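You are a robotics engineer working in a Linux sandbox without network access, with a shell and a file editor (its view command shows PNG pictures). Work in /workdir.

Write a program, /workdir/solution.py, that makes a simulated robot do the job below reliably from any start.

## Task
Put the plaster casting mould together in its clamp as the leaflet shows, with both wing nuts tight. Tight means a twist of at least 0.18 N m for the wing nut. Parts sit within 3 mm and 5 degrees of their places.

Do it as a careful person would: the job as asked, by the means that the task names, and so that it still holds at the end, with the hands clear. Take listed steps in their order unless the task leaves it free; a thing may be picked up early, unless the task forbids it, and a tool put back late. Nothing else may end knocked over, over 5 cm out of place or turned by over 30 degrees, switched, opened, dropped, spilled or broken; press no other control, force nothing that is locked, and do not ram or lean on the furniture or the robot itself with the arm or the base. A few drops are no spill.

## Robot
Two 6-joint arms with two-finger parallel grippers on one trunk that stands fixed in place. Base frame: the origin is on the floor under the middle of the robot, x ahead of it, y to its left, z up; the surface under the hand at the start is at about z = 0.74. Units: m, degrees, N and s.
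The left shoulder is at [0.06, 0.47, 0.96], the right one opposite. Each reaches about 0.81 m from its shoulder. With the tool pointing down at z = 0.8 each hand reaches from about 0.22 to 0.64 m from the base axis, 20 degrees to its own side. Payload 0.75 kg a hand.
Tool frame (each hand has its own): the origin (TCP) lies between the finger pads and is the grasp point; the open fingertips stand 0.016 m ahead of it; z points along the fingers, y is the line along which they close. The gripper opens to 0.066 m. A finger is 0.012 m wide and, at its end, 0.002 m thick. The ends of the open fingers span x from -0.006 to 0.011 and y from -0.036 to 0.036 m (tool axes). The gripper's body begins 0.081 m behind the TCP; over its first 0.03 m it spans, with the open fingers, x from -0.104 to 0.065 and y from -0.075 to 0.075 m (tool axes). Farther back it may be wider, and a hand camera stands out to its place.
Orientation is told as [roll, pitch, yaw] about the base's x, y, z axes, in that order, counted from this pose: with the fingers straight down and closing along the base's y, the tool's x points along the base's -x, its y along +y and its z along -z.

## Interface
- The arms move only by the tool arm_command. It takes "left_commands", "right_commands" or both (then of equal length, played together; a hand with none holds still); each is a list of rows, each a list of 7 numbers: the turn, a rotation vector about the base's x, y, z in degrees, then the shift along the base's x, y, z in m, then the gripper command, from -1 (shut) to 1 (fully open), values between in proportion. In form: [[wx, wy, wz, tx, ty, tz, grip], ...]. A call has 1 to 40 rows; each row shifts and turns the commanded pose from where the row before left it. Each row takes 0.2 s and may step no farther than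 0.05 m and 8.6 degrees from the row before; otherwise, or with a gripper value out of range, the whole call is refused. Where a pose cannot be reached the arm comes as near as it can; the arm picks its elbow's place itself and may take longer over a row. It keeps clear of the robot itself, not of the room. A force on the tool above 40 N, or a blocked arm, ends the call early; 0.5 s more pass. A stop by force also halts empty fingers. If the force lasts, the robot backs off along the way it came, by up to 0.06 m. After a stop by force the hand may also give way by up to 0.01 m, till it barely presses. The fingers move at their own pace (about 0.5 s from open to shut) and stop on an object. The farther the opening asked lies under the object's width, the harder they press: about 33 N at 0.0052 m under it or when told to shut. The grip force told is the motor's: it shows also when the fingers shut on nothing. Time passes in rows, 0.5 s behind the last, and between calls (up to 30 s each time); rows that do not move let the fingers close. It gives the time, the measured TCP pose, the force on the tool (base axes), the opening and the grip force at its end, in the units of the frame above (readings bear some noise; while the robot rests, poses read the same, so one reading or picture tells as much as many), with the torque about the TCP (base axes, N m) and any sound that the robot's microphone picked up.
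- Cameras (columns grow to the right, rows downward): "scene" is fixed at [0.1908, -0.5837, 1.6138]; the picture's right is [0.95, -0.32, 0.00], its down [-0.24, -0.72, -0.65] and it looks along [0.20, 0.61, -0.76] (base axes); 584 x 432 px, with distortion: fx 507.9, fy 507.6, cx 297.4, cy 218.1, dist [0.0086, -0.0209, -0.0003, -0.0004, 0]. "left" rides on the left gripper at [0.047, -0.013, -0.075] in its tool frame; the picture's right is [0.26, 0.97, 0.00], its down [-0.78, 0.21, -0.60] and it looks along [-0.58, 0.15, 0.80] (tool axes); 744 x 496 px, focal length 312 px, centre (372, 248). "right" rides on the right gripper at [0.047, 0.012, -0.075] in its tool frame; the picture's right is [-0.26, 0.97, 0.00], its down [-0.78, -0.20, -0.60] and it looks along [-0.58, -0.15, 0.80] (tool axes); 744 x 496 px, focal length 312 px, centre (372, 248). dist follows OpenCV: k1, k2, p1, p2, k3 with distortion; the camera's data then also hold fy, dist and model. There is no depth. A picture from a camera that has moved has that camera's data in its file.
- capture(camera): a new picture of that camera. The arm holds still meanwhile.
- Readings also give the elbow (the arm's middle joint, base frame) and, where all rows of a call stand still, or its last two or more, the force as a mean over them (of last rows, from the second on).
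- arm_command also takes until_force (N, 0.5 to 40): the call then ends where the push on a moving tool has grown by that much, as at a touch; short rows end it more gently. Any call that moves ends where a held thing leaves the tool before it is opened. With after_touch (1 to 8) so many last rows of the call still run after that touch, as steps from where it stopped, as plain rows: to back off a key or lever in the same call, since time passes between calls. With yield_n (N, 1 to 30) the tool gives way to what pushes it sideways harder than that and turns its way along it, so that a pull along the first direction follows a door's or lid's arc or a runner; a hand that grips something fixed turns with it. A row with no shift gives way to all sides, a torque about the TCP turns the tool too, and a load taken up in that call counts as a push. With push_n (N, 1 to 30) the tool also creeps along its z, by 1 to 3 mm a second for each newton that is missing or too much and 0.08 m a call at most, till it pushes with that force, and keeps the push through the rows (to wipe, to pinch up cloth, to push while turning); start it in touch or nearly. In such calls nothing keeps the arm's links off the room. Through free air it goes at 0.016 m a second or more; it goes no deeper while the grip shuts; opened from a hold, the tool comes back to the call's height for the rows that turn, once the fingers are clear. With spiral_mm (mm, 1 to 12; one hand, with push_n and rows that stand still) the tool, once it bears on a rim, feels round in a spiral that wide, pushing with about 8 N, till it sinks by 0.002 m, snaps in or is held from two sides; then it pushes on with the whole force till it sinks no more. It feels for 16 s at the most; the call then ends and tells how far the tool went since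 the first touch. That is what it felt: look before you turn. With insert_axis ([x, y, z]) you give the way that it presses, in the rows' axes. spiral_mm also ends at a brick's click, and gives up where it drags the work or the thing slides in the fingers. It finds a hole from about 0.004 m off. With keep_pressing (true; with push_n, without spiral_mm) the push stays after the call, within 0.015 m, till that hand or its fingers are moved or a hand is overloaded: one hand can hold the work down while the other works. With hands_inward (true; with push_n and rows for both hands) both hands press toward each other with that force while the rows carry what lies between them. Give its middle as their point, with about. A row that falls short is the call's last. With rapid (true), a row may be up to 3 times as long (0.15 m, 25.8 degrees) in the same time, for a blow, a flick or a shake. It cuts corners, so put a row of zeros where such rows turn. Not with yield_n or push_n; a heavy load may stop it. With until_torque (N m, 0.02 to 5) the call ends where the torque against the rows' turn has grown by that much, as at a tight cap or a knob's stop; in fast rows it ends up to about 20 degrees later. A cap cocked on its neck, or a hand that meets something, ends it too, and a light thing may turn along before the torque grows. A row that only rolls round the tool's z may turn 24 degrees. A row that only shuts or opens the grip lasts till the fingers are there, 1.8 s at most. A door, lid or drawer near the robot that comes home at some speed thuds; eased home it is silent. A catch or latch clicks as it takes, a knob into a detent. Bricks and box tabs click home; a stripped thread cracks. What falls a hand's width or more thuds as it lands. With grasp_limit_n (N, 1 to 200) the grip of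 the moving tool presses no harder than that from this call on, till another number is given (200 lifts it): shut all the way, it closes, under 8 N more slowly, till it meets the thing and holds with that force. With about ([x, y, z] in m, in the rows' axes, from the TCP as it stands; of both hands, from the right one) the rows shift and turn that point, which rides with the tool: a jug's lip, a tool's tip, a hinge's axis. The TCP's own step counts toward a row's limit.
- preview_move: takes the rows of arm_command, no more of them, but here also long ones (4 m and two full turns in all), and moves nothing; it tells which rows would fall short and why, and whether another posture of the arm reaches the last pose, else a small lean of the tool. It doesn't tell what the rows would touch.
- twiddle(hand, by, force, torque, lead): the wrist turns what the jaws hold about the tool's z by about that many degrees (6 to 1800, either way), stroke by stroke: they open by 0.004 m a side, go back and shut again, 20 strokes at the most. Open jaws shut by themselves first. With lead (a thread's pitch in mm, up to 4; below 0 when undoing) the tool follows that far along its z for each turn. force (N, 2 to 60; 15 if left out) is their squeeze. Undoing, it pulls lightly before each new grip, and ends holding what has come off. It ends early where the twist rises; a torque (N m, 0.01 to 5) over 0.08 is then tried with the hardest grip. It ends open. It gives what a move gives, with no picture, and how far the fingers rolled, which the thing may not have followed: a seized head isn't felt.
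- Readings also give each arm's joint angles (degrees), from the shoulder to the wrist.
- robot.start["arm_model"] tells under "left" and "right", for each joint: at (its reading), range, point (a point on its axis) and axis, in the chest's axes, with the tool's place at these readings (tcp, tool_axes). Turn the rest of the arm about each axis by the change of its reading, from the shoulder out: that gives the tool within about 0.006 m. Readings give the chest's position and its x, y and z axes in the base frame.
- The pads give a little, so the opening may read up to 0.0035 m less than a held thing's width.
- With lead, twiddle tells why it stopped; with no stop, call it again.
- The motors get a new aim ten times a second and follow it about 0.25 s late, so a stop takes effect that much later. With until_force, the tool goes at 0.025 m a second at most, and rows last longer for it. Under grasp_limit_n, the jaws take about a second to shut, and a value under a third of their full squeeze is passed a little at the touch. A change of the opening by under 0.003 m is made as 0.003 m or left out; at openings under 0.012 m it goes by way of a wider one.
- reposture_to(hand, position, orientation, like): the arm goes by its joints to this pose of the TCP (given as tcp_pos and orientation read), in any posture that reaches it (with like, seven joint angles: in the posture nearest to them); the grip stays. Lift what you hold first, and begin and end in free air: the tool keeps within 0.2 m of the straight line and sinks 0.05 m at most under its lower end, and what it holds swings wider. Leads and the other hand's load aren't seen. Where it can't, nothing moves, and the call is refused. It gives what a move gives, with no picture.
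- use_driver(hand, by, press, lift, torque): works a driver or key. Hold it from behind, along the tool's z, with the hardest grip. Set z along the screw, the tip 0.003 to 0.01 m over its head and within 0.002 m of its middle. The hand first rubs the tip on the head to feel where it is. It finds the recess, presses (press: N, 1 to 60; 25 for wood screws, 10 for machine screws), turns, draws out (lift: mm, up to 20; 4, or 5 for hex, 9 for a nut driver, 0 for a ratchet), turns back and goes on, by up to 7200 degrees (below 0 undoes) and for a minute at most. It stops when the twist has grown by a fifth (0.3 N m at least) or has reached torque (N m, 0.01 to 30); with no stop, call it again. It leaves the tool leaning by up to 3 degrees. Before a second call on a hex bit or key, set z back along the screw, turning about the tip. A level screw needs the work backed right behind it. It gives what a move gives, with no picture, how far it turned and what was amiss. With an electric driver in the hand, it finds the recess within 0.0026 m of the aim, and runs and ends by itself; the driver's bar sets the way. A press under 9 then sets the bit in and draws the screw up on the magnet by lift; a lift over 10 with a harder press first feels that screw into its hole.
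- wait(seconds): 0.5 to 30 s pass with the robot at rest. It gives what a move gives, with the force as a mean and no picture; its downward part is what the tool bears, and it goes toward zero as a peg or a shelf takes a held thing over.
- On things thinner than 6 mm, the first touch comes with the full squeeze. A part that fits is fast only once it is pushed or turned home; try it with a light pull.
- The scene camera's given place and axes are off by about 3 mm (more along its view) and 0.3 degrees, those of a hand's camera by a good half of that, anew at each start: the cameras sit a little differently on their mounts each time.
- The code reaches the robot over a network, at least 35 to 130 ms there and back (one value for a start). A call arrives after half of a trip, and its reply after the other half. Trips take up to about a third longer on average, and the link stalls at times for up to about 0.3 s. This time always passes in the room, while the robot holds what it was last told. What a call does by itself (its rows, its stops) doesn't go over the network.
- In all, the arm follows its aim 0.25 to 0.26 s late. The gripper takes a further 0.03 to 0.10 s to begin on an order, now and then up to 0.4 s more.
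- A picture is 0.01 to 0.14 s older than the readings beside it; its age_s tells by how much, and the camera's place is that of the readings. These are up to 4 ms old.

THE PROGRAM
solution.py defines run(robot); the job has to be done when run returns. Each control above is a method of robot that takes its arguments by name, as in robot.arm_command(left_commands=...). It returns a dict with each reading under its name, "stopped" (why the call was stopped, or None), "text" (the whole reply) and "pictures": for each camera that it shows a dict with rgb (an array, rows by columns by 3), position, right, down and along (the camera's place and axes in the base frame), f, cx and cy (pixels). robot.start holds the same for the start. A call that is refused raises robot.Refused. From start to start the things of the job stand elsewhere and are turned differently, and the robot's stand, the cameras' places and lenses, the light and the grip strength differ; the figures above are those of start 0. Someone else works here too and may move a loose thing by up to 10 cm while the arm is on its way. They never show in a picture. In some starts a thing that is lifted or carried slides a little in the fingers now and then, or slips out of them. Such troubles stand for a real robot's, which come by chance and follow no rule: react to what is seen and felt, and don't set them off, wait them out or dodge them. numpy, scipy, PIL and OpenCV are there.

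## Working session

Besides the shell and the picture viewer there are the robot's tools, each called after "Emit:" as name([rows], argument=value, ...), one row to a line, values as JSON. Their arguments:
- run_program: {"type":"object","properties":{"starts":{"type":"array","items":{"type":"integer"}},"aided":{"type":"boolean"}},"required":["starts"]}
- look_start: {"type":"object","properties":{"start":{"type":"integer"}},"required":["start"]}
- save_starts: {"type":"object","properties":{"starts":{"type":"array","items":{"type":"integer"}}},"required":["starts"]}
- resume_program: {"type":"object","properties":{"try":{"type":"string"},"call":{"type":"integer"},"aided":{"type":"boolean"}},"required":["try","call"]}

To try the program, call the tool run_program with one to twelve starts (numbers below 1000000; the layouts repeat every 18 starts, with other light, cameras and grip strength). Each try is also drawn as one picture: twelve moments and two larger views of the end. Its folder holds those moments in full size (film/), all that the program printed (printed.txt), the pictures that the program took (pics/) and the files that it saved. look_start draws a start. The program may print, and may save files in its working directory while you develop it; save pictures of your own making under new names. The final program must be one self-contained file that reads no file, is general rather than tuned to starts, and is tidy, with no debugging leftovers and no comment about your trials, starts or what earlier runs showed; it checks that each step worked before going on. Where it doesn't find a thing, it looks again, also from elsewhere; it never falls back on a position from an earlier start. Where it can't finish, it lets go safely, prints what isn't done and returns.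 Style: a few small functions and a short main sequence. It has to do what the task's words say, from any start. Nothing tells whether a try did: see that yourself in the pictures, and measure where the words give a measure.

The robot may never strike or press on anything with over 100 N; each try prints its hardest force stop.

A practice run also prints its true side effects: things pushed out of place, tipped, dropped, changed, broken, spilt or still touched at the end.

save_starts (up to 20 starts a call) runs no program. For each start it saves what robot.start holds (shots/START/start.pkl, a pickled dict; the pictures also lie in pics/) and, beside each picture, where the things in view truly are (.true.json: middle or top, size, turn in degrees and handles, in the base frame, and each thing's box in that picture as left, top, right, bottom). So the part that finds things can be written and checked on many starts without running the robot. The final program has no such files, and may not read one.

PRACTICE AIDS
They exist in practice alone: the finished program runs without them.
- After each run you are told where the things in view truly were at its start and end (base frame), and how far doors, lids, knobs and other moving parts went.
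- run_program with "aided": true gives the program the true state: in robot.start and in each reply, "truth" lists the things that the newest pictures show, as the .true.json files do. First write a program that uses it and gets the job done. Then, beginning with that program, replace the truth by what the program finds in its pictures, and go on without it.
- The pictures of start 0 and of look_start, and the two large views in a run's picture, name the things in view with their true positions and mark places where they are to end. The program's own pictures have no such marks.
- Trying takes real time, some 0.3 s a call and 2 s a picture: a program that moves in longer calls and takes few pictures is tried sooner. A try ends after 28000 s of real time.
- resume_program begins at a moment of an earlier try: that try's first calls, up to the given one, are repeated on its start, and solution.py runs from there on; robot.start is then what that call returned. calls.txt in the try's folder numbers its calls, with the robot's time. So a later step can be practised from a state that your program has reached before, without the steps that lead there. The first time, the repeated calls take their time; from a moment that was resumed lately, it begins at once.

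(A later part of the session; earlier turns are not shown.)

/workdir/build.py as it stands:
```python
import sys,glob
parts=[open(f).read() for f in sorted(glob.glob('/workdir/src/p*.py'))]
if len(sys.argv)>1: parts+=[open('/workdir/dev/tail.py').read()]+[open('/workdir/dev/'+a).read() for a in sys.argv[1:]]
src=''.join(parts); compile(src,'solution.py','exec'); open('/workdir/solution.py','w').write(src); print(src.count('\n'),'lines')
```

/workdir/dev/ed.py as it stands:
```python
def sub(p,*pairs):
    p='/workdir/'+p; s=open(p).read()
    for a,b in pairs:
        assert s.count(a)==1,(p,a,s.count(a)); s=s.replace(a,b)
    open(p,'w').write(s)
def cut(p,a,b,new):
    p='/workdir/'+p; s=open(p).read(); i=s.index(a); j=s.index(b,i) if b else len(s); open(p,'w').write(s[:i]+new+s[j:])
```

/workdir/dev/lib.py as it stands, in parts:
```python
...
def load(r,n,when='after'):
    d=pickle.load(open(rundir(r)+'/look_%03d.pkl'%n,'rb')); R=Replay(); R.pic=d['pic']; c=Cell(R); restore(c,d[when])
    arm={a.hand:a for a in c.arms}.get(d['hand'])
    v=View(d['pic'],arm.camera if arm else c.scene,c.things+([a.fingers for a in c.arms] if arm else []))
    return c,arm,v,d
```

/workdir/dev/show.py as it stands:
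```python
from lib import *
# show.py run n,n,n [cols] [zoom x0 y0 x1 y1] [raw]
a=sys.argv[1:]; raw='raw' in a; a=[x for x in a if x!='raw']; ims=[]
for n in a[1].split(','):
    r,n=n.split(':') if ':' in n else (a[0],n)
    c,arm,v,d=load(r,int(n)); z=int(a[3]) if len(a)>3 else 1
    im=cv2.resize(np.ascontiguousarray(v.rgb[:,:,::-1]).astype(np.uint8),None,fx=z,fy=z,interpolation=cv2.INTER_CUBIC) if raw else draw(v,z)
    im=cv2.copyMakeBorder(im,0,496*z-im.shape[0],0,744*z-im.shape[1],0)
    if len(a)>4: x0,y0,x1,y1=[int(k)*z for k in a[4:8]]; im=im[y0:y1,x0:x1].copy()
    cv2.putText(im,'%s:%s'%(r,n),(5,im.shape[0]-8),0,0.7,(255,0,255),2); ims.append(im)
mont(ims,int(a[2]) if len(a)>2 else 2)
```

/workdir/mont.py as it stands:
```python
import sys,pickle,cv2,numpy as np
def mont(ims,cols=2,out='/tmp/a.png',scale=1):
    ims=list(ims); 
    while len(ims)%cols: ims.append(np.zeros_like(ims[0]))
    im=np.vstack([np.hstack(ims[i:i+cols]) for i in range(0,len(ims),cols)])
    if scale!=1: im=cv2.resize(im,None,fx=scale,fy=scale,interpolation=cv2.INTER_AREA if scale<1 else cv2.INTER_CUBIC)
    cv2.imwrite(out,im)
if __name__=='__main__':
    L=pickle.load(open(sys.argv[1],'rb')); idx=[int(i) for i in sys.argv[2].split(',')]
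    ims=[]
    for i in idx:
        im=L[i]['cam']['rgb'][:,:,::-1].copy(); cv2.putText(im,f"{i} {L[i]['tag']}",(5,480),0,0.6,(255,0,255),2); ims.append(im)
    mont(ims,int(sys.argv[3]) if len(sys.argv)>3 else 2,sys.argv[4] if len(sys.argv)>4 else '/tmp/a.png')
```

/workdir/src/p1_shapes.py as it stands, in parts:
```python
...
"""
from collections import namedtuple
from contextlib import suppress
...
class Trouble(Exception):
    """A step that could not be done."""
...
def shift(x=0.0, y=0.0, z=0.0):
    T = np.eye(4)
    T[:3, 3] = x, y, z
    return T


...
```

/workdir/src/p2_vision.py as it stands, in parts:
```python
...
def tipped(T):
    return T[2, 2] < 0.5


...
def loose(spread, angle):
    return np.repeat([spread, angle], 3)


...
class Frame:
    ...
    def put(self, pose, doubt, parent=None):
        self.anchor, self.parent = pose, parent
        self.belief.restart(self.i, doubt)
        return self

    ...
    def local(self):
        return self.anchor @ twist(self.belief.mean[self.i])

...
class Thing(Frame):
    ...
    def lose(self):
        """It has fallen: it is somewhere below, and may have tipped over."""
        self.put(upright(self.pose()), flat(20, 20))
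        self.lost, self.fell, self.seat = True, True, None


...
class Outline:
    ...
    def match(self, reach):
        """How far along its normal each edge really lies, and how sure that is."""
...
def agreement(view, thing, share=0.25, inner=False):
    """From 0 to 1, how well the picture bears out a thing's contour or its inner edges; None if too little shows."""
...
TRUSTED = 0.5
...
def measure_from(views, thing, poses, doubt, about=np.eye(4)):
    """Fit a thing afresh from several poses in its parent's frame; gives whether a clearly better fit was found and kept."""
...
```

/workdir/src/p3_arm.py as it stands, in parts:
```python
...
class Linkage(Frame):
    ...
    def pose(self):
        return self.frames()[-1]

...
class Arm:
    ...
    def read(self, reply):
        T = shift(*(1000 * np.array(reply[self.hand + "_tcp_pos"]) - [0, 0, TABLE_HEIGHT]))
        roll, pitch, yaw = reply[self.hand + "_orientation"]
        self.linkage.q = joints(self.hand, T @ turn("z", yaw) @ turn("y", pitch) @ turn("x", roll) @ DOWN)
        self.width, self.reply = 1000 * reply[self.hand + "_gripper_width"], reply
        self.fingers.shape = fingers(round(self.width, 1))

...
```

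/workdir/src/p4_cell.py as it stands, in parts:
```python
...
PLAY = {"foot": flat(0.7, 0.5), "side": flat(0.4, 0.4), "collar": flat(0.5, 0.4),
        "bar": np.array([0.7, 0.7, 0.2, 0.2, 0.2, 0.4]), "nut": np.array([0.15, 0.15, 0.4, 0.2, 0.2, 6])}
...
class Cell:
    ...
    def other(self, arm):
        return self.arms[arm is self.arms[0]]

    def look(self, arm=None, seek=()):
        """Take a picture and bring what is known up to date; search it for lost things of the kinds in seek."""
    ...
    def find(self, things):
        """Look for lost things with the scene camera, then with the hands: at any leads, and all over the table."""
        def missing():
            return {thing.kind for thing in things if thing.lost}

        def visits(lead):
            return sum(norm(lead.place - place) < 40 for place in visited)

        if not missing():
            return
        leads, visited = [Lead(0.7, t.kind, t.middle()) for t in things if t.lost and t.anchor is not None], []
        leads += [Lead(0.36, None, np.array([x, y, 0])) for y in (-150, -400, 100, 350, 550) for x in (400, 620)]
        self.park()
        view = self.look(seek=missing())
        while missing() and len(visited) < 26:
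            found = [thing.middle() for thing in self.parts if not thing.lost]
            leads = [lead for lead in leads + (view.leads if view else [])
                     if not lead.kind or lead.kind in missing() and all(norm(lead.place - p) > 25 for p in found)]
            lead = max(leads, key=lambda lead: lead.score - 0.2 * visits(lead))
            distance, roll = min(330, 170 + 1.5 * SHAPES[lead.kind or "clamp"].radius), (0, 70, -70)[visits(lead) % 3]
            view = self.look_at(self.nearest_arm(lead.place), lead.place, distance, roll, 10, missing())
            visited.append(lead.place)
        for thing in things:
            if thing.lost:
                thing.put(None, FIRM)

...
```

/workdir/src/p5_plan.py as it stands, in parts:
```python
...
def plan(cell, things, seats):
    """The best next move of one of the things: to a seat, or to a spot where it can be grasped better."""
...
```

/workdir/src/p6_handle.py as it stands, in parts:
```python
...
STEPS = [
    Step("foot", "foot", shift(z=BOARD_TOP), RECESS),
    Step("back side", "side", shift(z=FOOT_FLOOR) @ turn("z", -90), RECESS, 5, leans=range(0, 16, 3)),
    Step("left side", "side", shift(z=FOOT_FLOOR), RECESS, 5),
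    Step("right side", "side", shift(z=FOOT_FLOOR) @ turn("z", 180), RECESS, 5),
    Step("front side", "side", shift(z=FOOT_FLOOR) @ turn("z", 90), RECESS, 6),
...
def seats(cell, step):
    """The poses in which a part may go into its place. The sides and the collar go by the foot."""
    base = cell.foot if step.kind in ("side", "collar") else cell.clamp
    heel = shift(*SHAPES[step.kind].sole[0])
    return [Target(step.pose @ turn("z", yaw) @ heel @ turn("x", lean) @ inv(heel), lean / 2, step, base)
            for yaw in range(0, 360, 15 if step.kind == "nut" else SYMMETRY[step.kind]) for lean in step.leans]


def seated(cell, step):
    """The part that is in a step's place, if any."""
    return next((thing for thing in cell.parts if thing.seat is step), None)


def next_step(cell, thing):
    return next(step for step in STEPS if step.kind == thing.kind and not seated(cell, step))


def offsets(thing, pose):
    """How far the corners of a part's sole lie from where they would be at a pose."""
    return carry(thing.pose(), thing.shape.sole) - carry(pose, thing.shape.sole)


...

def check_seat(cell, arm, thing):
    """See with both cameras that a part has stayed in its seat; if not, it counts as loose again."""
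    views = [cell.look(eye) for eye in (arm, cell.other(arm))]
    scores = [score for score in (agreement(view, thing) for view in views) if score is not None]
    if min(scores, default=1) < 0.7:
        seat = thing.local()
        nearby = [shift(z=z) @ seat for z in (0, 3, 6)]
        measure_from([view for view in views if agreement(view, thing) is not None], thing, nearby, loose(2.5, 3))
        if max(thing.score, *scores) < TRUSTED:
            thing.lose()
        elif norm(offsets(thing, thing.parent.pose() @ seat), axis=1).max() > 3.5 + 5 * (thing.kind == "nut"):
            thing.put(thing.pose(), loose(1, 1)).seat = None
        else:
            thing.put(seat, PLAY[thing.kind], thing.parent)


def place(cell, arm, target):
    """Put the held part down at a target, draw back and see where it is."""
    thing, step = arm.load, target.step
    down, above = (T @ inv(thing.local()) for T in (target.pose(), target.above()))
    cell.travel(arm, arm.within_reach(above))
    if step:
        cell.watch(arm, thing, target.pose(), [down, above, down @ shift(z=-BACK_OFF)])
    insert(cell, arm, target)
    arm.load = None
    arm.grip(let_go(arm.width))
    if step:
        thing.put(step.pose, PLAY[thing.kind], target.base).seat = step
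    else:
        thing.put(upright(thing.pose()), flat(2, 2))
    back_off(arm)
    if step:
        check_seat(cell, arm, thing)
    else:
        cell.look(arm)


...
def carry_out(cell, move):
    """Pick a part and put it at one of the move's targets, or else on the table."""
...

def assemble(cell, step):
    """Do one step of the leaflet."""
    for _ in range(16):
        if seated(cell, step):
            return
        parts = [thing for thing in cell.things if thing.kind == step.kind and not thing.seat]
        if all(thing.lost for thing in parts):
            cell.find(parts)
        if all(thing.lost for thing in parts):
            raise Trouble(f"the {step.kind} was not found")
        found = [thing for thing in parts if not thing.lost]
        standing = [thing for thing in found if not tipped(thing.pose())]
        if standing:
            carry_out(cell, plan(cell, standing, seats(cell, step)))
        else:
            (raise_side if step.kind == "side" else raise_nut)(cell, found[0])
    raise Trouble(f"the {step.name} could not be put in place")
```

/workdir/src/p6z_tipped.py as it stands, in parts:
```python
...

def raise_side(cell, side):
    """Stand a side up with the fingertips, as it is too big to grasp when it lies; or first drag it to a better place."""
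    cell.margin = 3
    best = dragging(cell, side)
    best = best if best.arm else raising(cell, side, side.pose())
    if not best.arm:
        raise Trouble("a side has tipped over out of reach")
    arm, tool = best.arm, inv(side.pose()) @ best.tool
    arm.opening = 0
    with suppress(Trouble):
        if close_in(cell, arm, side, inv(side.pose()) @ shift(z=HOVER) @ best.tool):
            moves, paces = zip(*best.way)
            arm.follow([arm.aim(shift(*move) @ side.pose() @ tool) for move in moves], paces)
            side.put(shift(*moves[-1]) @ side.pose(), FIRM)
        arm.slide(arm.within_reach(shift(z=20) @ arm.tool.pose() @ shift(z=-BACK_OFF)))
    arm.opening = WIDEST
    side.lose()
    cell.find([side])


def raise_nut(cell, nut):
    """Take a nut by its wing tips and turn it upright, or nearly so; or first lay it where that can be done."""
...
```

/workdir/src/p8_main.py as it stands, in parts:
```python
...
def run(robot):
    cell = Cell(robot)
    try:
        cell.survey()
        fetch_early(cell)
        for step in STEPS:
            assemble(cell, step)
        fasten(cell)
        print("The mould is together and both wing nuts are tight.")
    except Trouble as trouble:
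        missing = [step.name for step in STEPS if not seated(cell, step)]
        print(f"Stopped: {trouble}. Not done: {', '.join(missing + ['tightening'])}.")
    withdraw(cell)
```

```bash
cd /workdir/dev; cat lib.py | head -60; cat > /tmp/s.py <<'E'
from lib import *
import glob,re
rows=[]
for d in sorted(glob.glob('/workdir/runs/033_start*'))+sorted(glob.glob('/workdir/runs/03[012]_start*')):
    try: L=open(d+'/printed.txt').read().split('\n')
    except OSError: continue
    looks=[]
    for l in L:
        m=re.match(r'\[(\d+) \d+s\] look (\d+)',l)
        if m: looks.append(int(m[2]))
        if 'PLACED' in l:
            try: D=[pickle.load(open(d+'/look_%03d.pkl'%n,'rb')) for n in looks[-2:]]
            except OSError: continue
            out=[]
            for i in range(2,11):
                f=[x['after']['frames'][i] for x in D]
                if f[1]['seat']: out.append(f[1]['kind'][:2]+'/'.join('-' if x['score'] is None else '%.0f'%(100*x['score']) for x in f))
            print(d.split('/')[-1],looks[-1],' '.join(out))
E
PYTHONPATH=. python /tmp/s.py | awk '{print}' | head -90
```

```text
import sys,os,glob,pickle,json,time
os.environ.setdefault('OMP_NUM_THREADS','1'); os.environ.setdefault('OPENBLAS_NUM_THREADS','1')
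for f in sorted(glob.glob('/workdir/src/p*.py')): exec(compile(open(f).read(),f,'exec'))
np.set_printoptions(linewidth=200,suppress=True,precision=2)
sys.path.insert(0,'/workdir')
from mont import mont
def draw(view,z=1,things=None):
    im=cv2.resize(np.ascontiguousarray(view.rgb[:,:,::-1]).astype(np.uint8),None,fx=z,fy=z,interpolation=cv2.INTER_CUBIC)
    for t in things or view.known():
        o=Outline(view,t,2000); off,sure=o.match(1.5)
        for p,a,b in zip(o.pixels,off,sure): cv2.circle(im,tuple(((p+.5)*z-.5).round().astype(int)),1 if z>1 else 0,(255,0,0) if abs(a)<1.5 and b>.15 else (0,0,255),-1)
    return im
def truths(s):
    out={}
    for f in sorted(glob.glob(f'/workdir/shots/{s}/pics/*.true.json')):
        for x in json.load(open(f))['things']: out[(x['name'],tuple(x['centre']))]=x
    return [(x['name'].split()[-1],x['centre'][0]*1000,x['centre'][1]*1000,x['yaw']) for x in out.values()]
exec(compile(open('/workdir/dev/tail.py').read(),'tail.py','exec'))
if not os.environ.get("LOUD"): say=lambda *a:0
def rundir(r):
    r=str(r).split('.'); return glob.glob('/workdir/runs/%03d_start%s'%(int(r[0]),r[1] if len(r)>1 else '*'))[0]
class Replay:
    Refused=KeyError
    def __init__(s): s.start=pickle.load(open('/workdir/shots/0/start.pkl','rb')); s.pic=None
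    def capture(s,camera): return {'pictures':{camera:s.pic}}
def load(r,n,when='after'):
    d=pickle.load(open(rundir(r)+'/look_%03d.pkl'%n,'rb')); R=Replay(); R.pic=d['pic']; c=Cell(R); restore(c,d[when])
    arm={a.hand:a for a in c.arms}.get(d['hand'])
    v=View(d['pic'],arm.camera if arm else c.scene,c.things+([a.fingers for a in c.arms] if arm else []))
    return c,arm,v,dTraceback (most recent call last):
  File "/tmp/s.py", line 1, in <module>
    from lib import *
  File "/workdir/dev/lib.py", line 3, in <module>
    for f in sorted(glob.glob('/workdir/src/p*.py')): exec(compile(open(f).read(),f,'exec'))
                                                      ~~~~^^^^^^^^^^^^^^^^^^^^^^^^^^^^^^^^^^
  File "/workdir/src/p1_shapes.py", line 12, in <module>
    import cv2
ModuleNotFoundError: No module named 'cv2'
```

```bash
cd /workdir/dev; PYTHONPATH=.:$PYTHONPATH python /tmp/s.py | head -80
```

```text
033_start36 20 fo98/94
033_start36 31 fo74/92 si71/94
033_start36 37 fo65/0 si-/-
033_start36 48 fo59/88 si100/90 si84/94
033_start36 54 fo-/- si-/- si-/-
033_start36 67 fo59/91 si-/- si97/86 si95/80
033_start36 73 fo-/87 si-/- si-/61 si-/-
033_start37 20 fo86/96
033_start37 31 fo99/92 si97/91
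033_start37 37 fo-/- si-/-
033_start37 50 fo65/90 si61/72 si99/94
033_start37 56 fo-/- si-/- si-/-
033_start37 69 fo30/91 si97/85 si-/84 si86/66
033_start37 75 fo59/96 si-/- si-/- si-/-
033_start37 88 fo41/98 si92/86 si100/- si76/88 si90/-
033_start37 101 fo1/68 co99/99 si-/90 si-/- si-/- si-/-
033_start37 116 fo-/95 co100/80 ba57/73 si-/- si-/- si-/- si-/-
033_start37 127 fo-/- co100/69 ba57/69 si-/- si-/- si-/- si-/- nu74/15
033_start37 140 fo-/- co97/82 ba65/52 si-/- si-/- si-/- si-/- nu88/17 nu-/75
033_start38 20 fo65/94
033_start38 31 fo90/85 si88/82
033_start38 37 fo80/98 si-/-
033_start38 48 fo74/89 si98/100 si100/98
033_start38 61 fo54/95 si98/82 si89/97 si95/86
033_start38 67 fo-/- si-/- si-/- si-/-
033_start38 80 fo35/97 si81/93 si100/- si81/86 si92/-
033_start38 91 fo21/86 co99/48 si-/- si-/- si-/- si-/-
033_start38 106 fo-/86 co99/70 ba77/67 si-/86 si-/- si-/92 si-/-
033_start38 112 fo-/89 co-/- ba-/- si-/- si-/- si-/- si-/-
033_start38 125 fo90/- co99/100 ba54/75 si-/- si-/- si-/- si-/- nu78/72
033_start38 138 fo-/- co100/98 ba100/69 si-/- si-/- si-/- si-/- nu77/83 nu-/86
033_start39 28 fo95/95
033_start39 39 fo92/92 si97/100
033_start39 52 fo100/97 si100/94 si99/100
033_start39 65 fo47/78 si-/- si100/88 si100/95
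033_start39 78 fo100/100 si100/- si91/91 si100/97 si89/-
033_start39 91 fo0/73 co100/94 si-/- si-/- si-/- si-/-
033_start39 97 fo-/- co-/- si-/- si-/- si-/- si-/-
033_start39 112 fo-/79 co99/79 ba77/78 si-/- si-/- si-/- si-/-
033_start39 125 fo-/95 co100/62 ba76/38 si-/- si-/92 si-/94 si-/- nu93/14
033_start39 138 fo73/- co100/82 ba72/69 si-/- si-/- si-/- si-/- nu89/34 nu-/56
033_start40 30 fo90/95
033_start40 41 fo98/94 si97/97
033_start40 54 fo100/98 si-/91 si98/91
033_start40 60 fo-/- si-/- si-/-
033_start40 73 fo55/91 si90/88 si97/- si96/95
033_start40 79 fo-/- si-/- si-/- si-/-
033_start40 90 fo50/96 si70/88 si100/90 si100/- si84/-
033_start40 103 fo14/96 co99/98 si-/93 si-/86 si-/- si-/-
033_start40 109 fo-/- co-/- si-/- si-/- si-/- si-/-
033_start40 124 fo-/70 co99/67 ba75/69 si-/89 si-/86 si-/- si-/-
033_start40 137 fo-/90 co61/69 ba67/78 si-/80 si-/90 si-/- si-/- nu91/24
033_start40 146 fo-/- co-/- ba-/- si-/- si-/- si-/- si-/- nu-/-
033_start40 159 fo-/89 co100/90 ba72/40 si-/94 si-/81 si-/- si-/- nu89/11 nu-/2
033_start41 23 fo99/86
033_start41 34 fo94/92 si100/97
033_start41 47 fo100/90 si100/77 si-/63
033_start41 60 fo52/95 si100/85 si100/75 si84/38
033_start41 66 fo-/- si-/- si-/- si-/-
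033_start41 77 fo66/66 si94/- si100/- si-/78 si67/85
033_start41 90 fo0/60 co100/93 si-/- si-/- si-/- si-/-
033_start41 105 fo-/52 co99/72 ba76/76 si-/- si-/- si-/- si-/89
033_start41 112 fo-/61 co-/- ba-/- si-/- si-/- si-/- si-/-
033_start41 125 fo74/- co99/91 ba83/71 si-/- si-/- si-/- si-/- nu92/17
033_start41 138 fo72/- co100/98 ba80/74 si-/- si-/- si-/- si-/- nu-/78 nu91/7
033_start43 22 fo66/83
033_start43 28 fo-/-
033_start43 39 fo98/94 si98/74
033_start43 45 fo-/- si-/-
033_start43 76 fo89/94 si13/13 si95/78
033_start43 99 fo90/86 si18/28 si77/80 si97/62
033_start43 105 fo-/- si-/- si-/- si-/-
033_start43 116 fo96/98 si9/- si-/82 si87/- si72/81
033_start43 129 fo25/79 co95/80 si-/- si-/- si-/- si-/86
033_start43 135 fo-/- co-/- si-/- si-/- si-/- si-/-
033_start43 156 fo-/58 co77/74 ba60/67 si-/- si-/- si-/- si-/87
033_start43 174 fo-/- co82/98 ba81/54 si-/- si-/- si-/- si-/- nu75/20
033_start52 43 fo74/96
033_start52 54 fo93/95 si96/85
033_start52 63 fo-/- si-/-
```

```bash
cd /workdir/dev; python ev.py 33.43; python ev.py 33.36;  python ev.py 33.52; python show.py 33.43 39,75,76,116 2
```

```text
== 033_start43 survey 22 | 33#12 foot l t-20/w42 (5,0) | 65#25 side r t-5/w16 * () | 86#31 side l t30/l-5/w16 (1) | 117#42 side r t5/w16 * () | 139#48 side l t-20/w16 (4,3,-6,10,14,3,-6,7,7,10,-2) | 209#79 side l t-35/w16 (4,6,15,14,5,3,2) | 260#102 side r t5/w16 * () | 281#108 side l t-20/w16 (0) | 309#119 collar l t-20/w24 (10,0) | 345#132 bar l t40/s-12/w50 * () 
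  !! Trying again, since the bar has slipped out of the hand.
  
  !! Trying again, since the bar is not where it was.
  | 385#144 bar l t35/w50 (28,15,-0) | 426#159 nut l t-15/w38 
  !! Trying again, since the nut has slipped out of the hand.
  | 442#164 nut l t30/w38 (4,0) 
  !! Stopped: the nut is out of reach. Not done: right wing nut, tightening.
  real 1471 cpu 376
== 033_start36 survey 18 | 28#10 foot l t-15/w42 (5,0) | 57#23 side r t30/w16 (-0) | 87#34 side r t35/w16 * () | 108#40 side l t15/w16 (1) | 138#51 side r t25/l5/w16 * () | 161#57 side r t-15/w16 (4,-0) | 191#70 side l t-20/l-20/w16 * () 
  !! Stopped: the side was not found. Not done: front side, collar, bar, left wing nut, right wing nut, tightening.
  real 1100 cpu 259
== 033_start52 survey 49 | 58#25 foot l t5/w42 (5,4,15,20,4,0) | 111#46 side l t0/w16 (1) 
  !! Trying again, since the side has slipped out of the hand.
  | 156#60 side r t5/w16 * () | 179#66 side l t5/w16 
  !! Trying again, since the side has slipped out of the hand.
  | 193#70 side r t-55/w16 * () | 217#76 side l t15/w16 (3,0) 
  !! Stopped: the side is out of reach. Not done: right side, front side, collar, bar, left wing nut, right wing nut, tightening.
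  real 955 cpu 252
```

View /tmp/a.png

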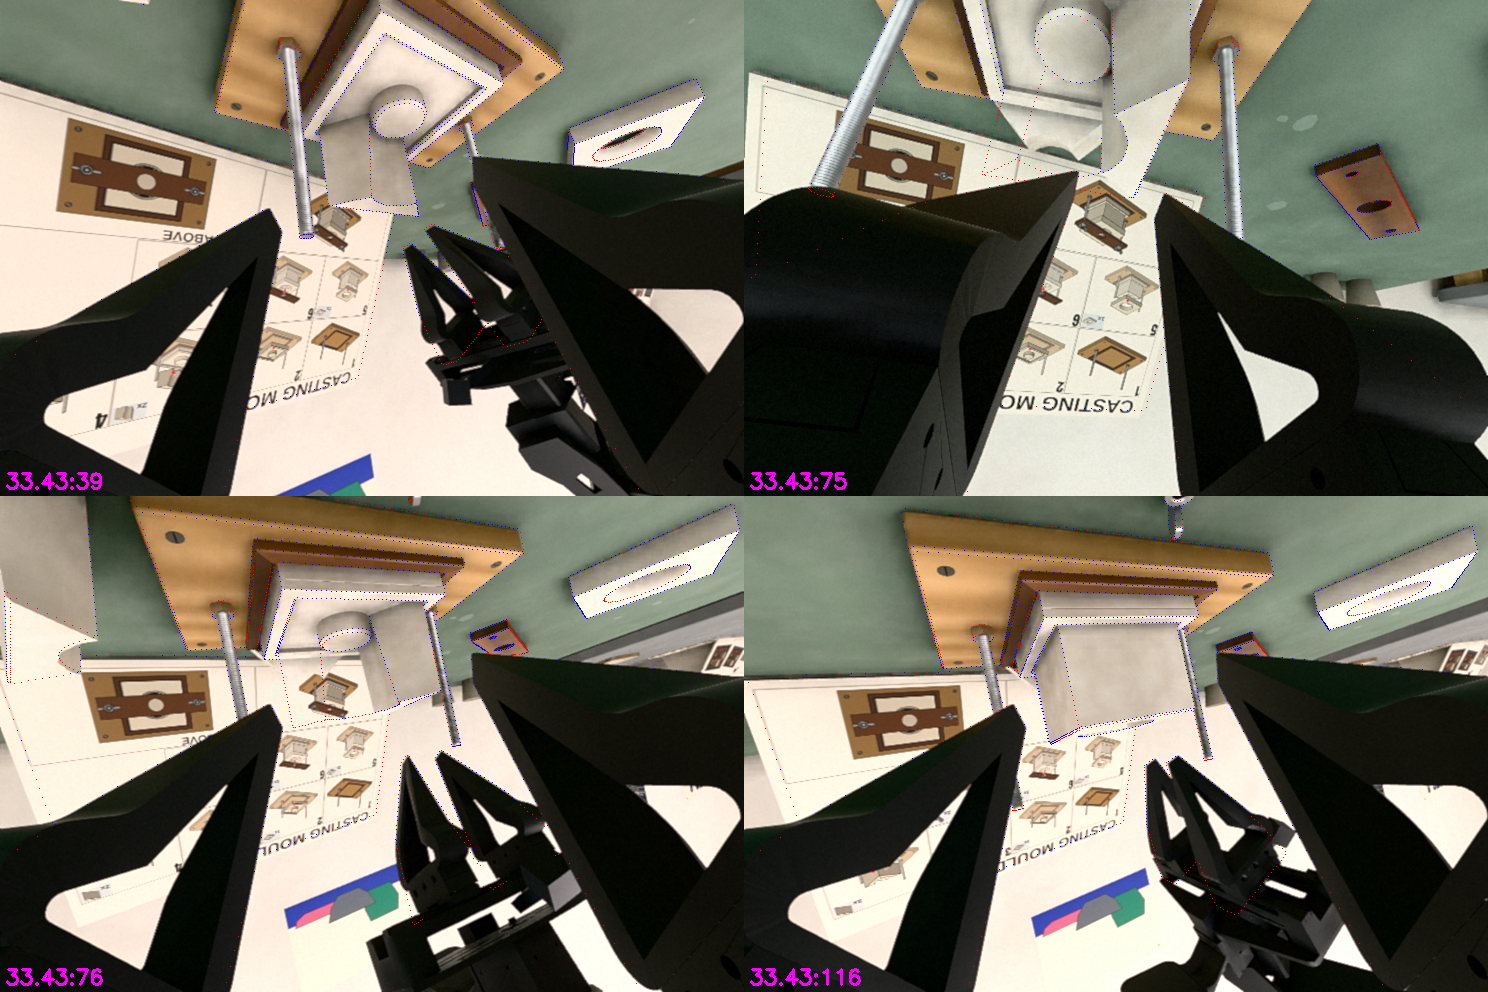

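```bash
cd /workdir; cp -r src old/src_041; cd dev; cat > /tmp/p.py <<'E'
from ed import *
sub('src/p1_shapes.py',('from collections import namedtuple','from collections import Counter, namedtuple'))
sub('src/p4_cell.py',('''            visited.append(lead.place)
''','''            visited.append(lead.place)
            for thing in things:
                thing.fell |= thing.lost and thing.anchor is not None and len(visited) > 1
'''))
cut('src/p6_handle.py','def check_seat(','def place(','''def check_seat(cell, arm, thing):
    """See with both cameras that a part has stayed in its seat and has knocked no side out; else they count as loose."""
    def scores(part):
        return [score for score in (agreement(view, part) for view in views) if score is not None]

    views = [cell.look(eye) for eye in (arm, cell.other(arm))]
    for side in cell.parts:
        if side.kind == thing.kind == "side" and side.seat and side is not thing and max(scores(side), default=1) < 0.3:
            side.lose()
    first = scores(thing)
    if min(first, default=1) < 0.7:
        seat = thing.local()
        nearby = [shift(z=z) @ seat for z in (0, 3, 6)]
        measure_from([view for view in views if agreement(view, thing) is not None], thing, nearby, loose(2.5, 3))
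        if max(thing.score, *first) < TRUSTED:
            thing.lose()
        elif norm(offsets(thing, thing.parent.pose() @ seat), axis=1).max() > 3.5 + 5 * (thing.kind == "nut"):
            thing.put(thing.pose(), loose(1, 1)).seat = None
        else:
            thing.put(seat, PLAY[thing.kind], thing.parent)


''')
sub('src/p6_handle.py',('''def next_step(cell, thing):
    return next(step for step in STEPS if step.kind == thing.kind and not seated(cell, step))
''','''def undone(cell):
    return [step for step in STEPS if not seated(cell, step)]


def next_step(cell, thing):
    return next(step for step in undone(cell) if step.kind == thing.kind)
'''))
cut('src/p6_handle.py','def assemble(',None,'''def assemble(cell):
    """Work through the leaflet, always at the first step that isn't done."""
    tries = Counter()
    while undone(cell):
        step = undone(cell)[0]
        tries[step.name] += 1
        if tries[step.name] > 18:
            raise Trouble(f"the {step.name} could not be put in place")
        parts = [thing for thing in cell.parts if thing.kind == step.kind and not thing.seat]
        if all(thing.lost for thing in parts):
            cell.find(parts)
        found = [thing for thing in parts if not thing.lost]
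        standing = [thing for thing in found if not tipped(thing.pose())]
        if standing:
            carry_out(cell, plan(cell, standing, seats(cell, step)))
        elif not found:
            raise Trouble(f"the {step.kind} was not found")
        elif step.kind == "side":
            raise_side(cell, found[0], tries[step.name])
        else:
            raise_nut(cell, found[0])
''')
sub('src/p8_main.py',('''        for step in STEPS:
            assemble(cell, step)
''','''        assemble(cell)
'''),('''[step.name for step in STEPS if not seated(cell, step)]''','[step.name for step in undone(cell)]'))
sub('src/p6z_tipped.py',('def raise_side(cell, side):','def raise_side(cell, side, attempt):'))
E
PYTHONPATH=.:$PYTHONPATH python /tmp/p.py; cd ..; python build.py full.py
```

```text
1775 lines
```

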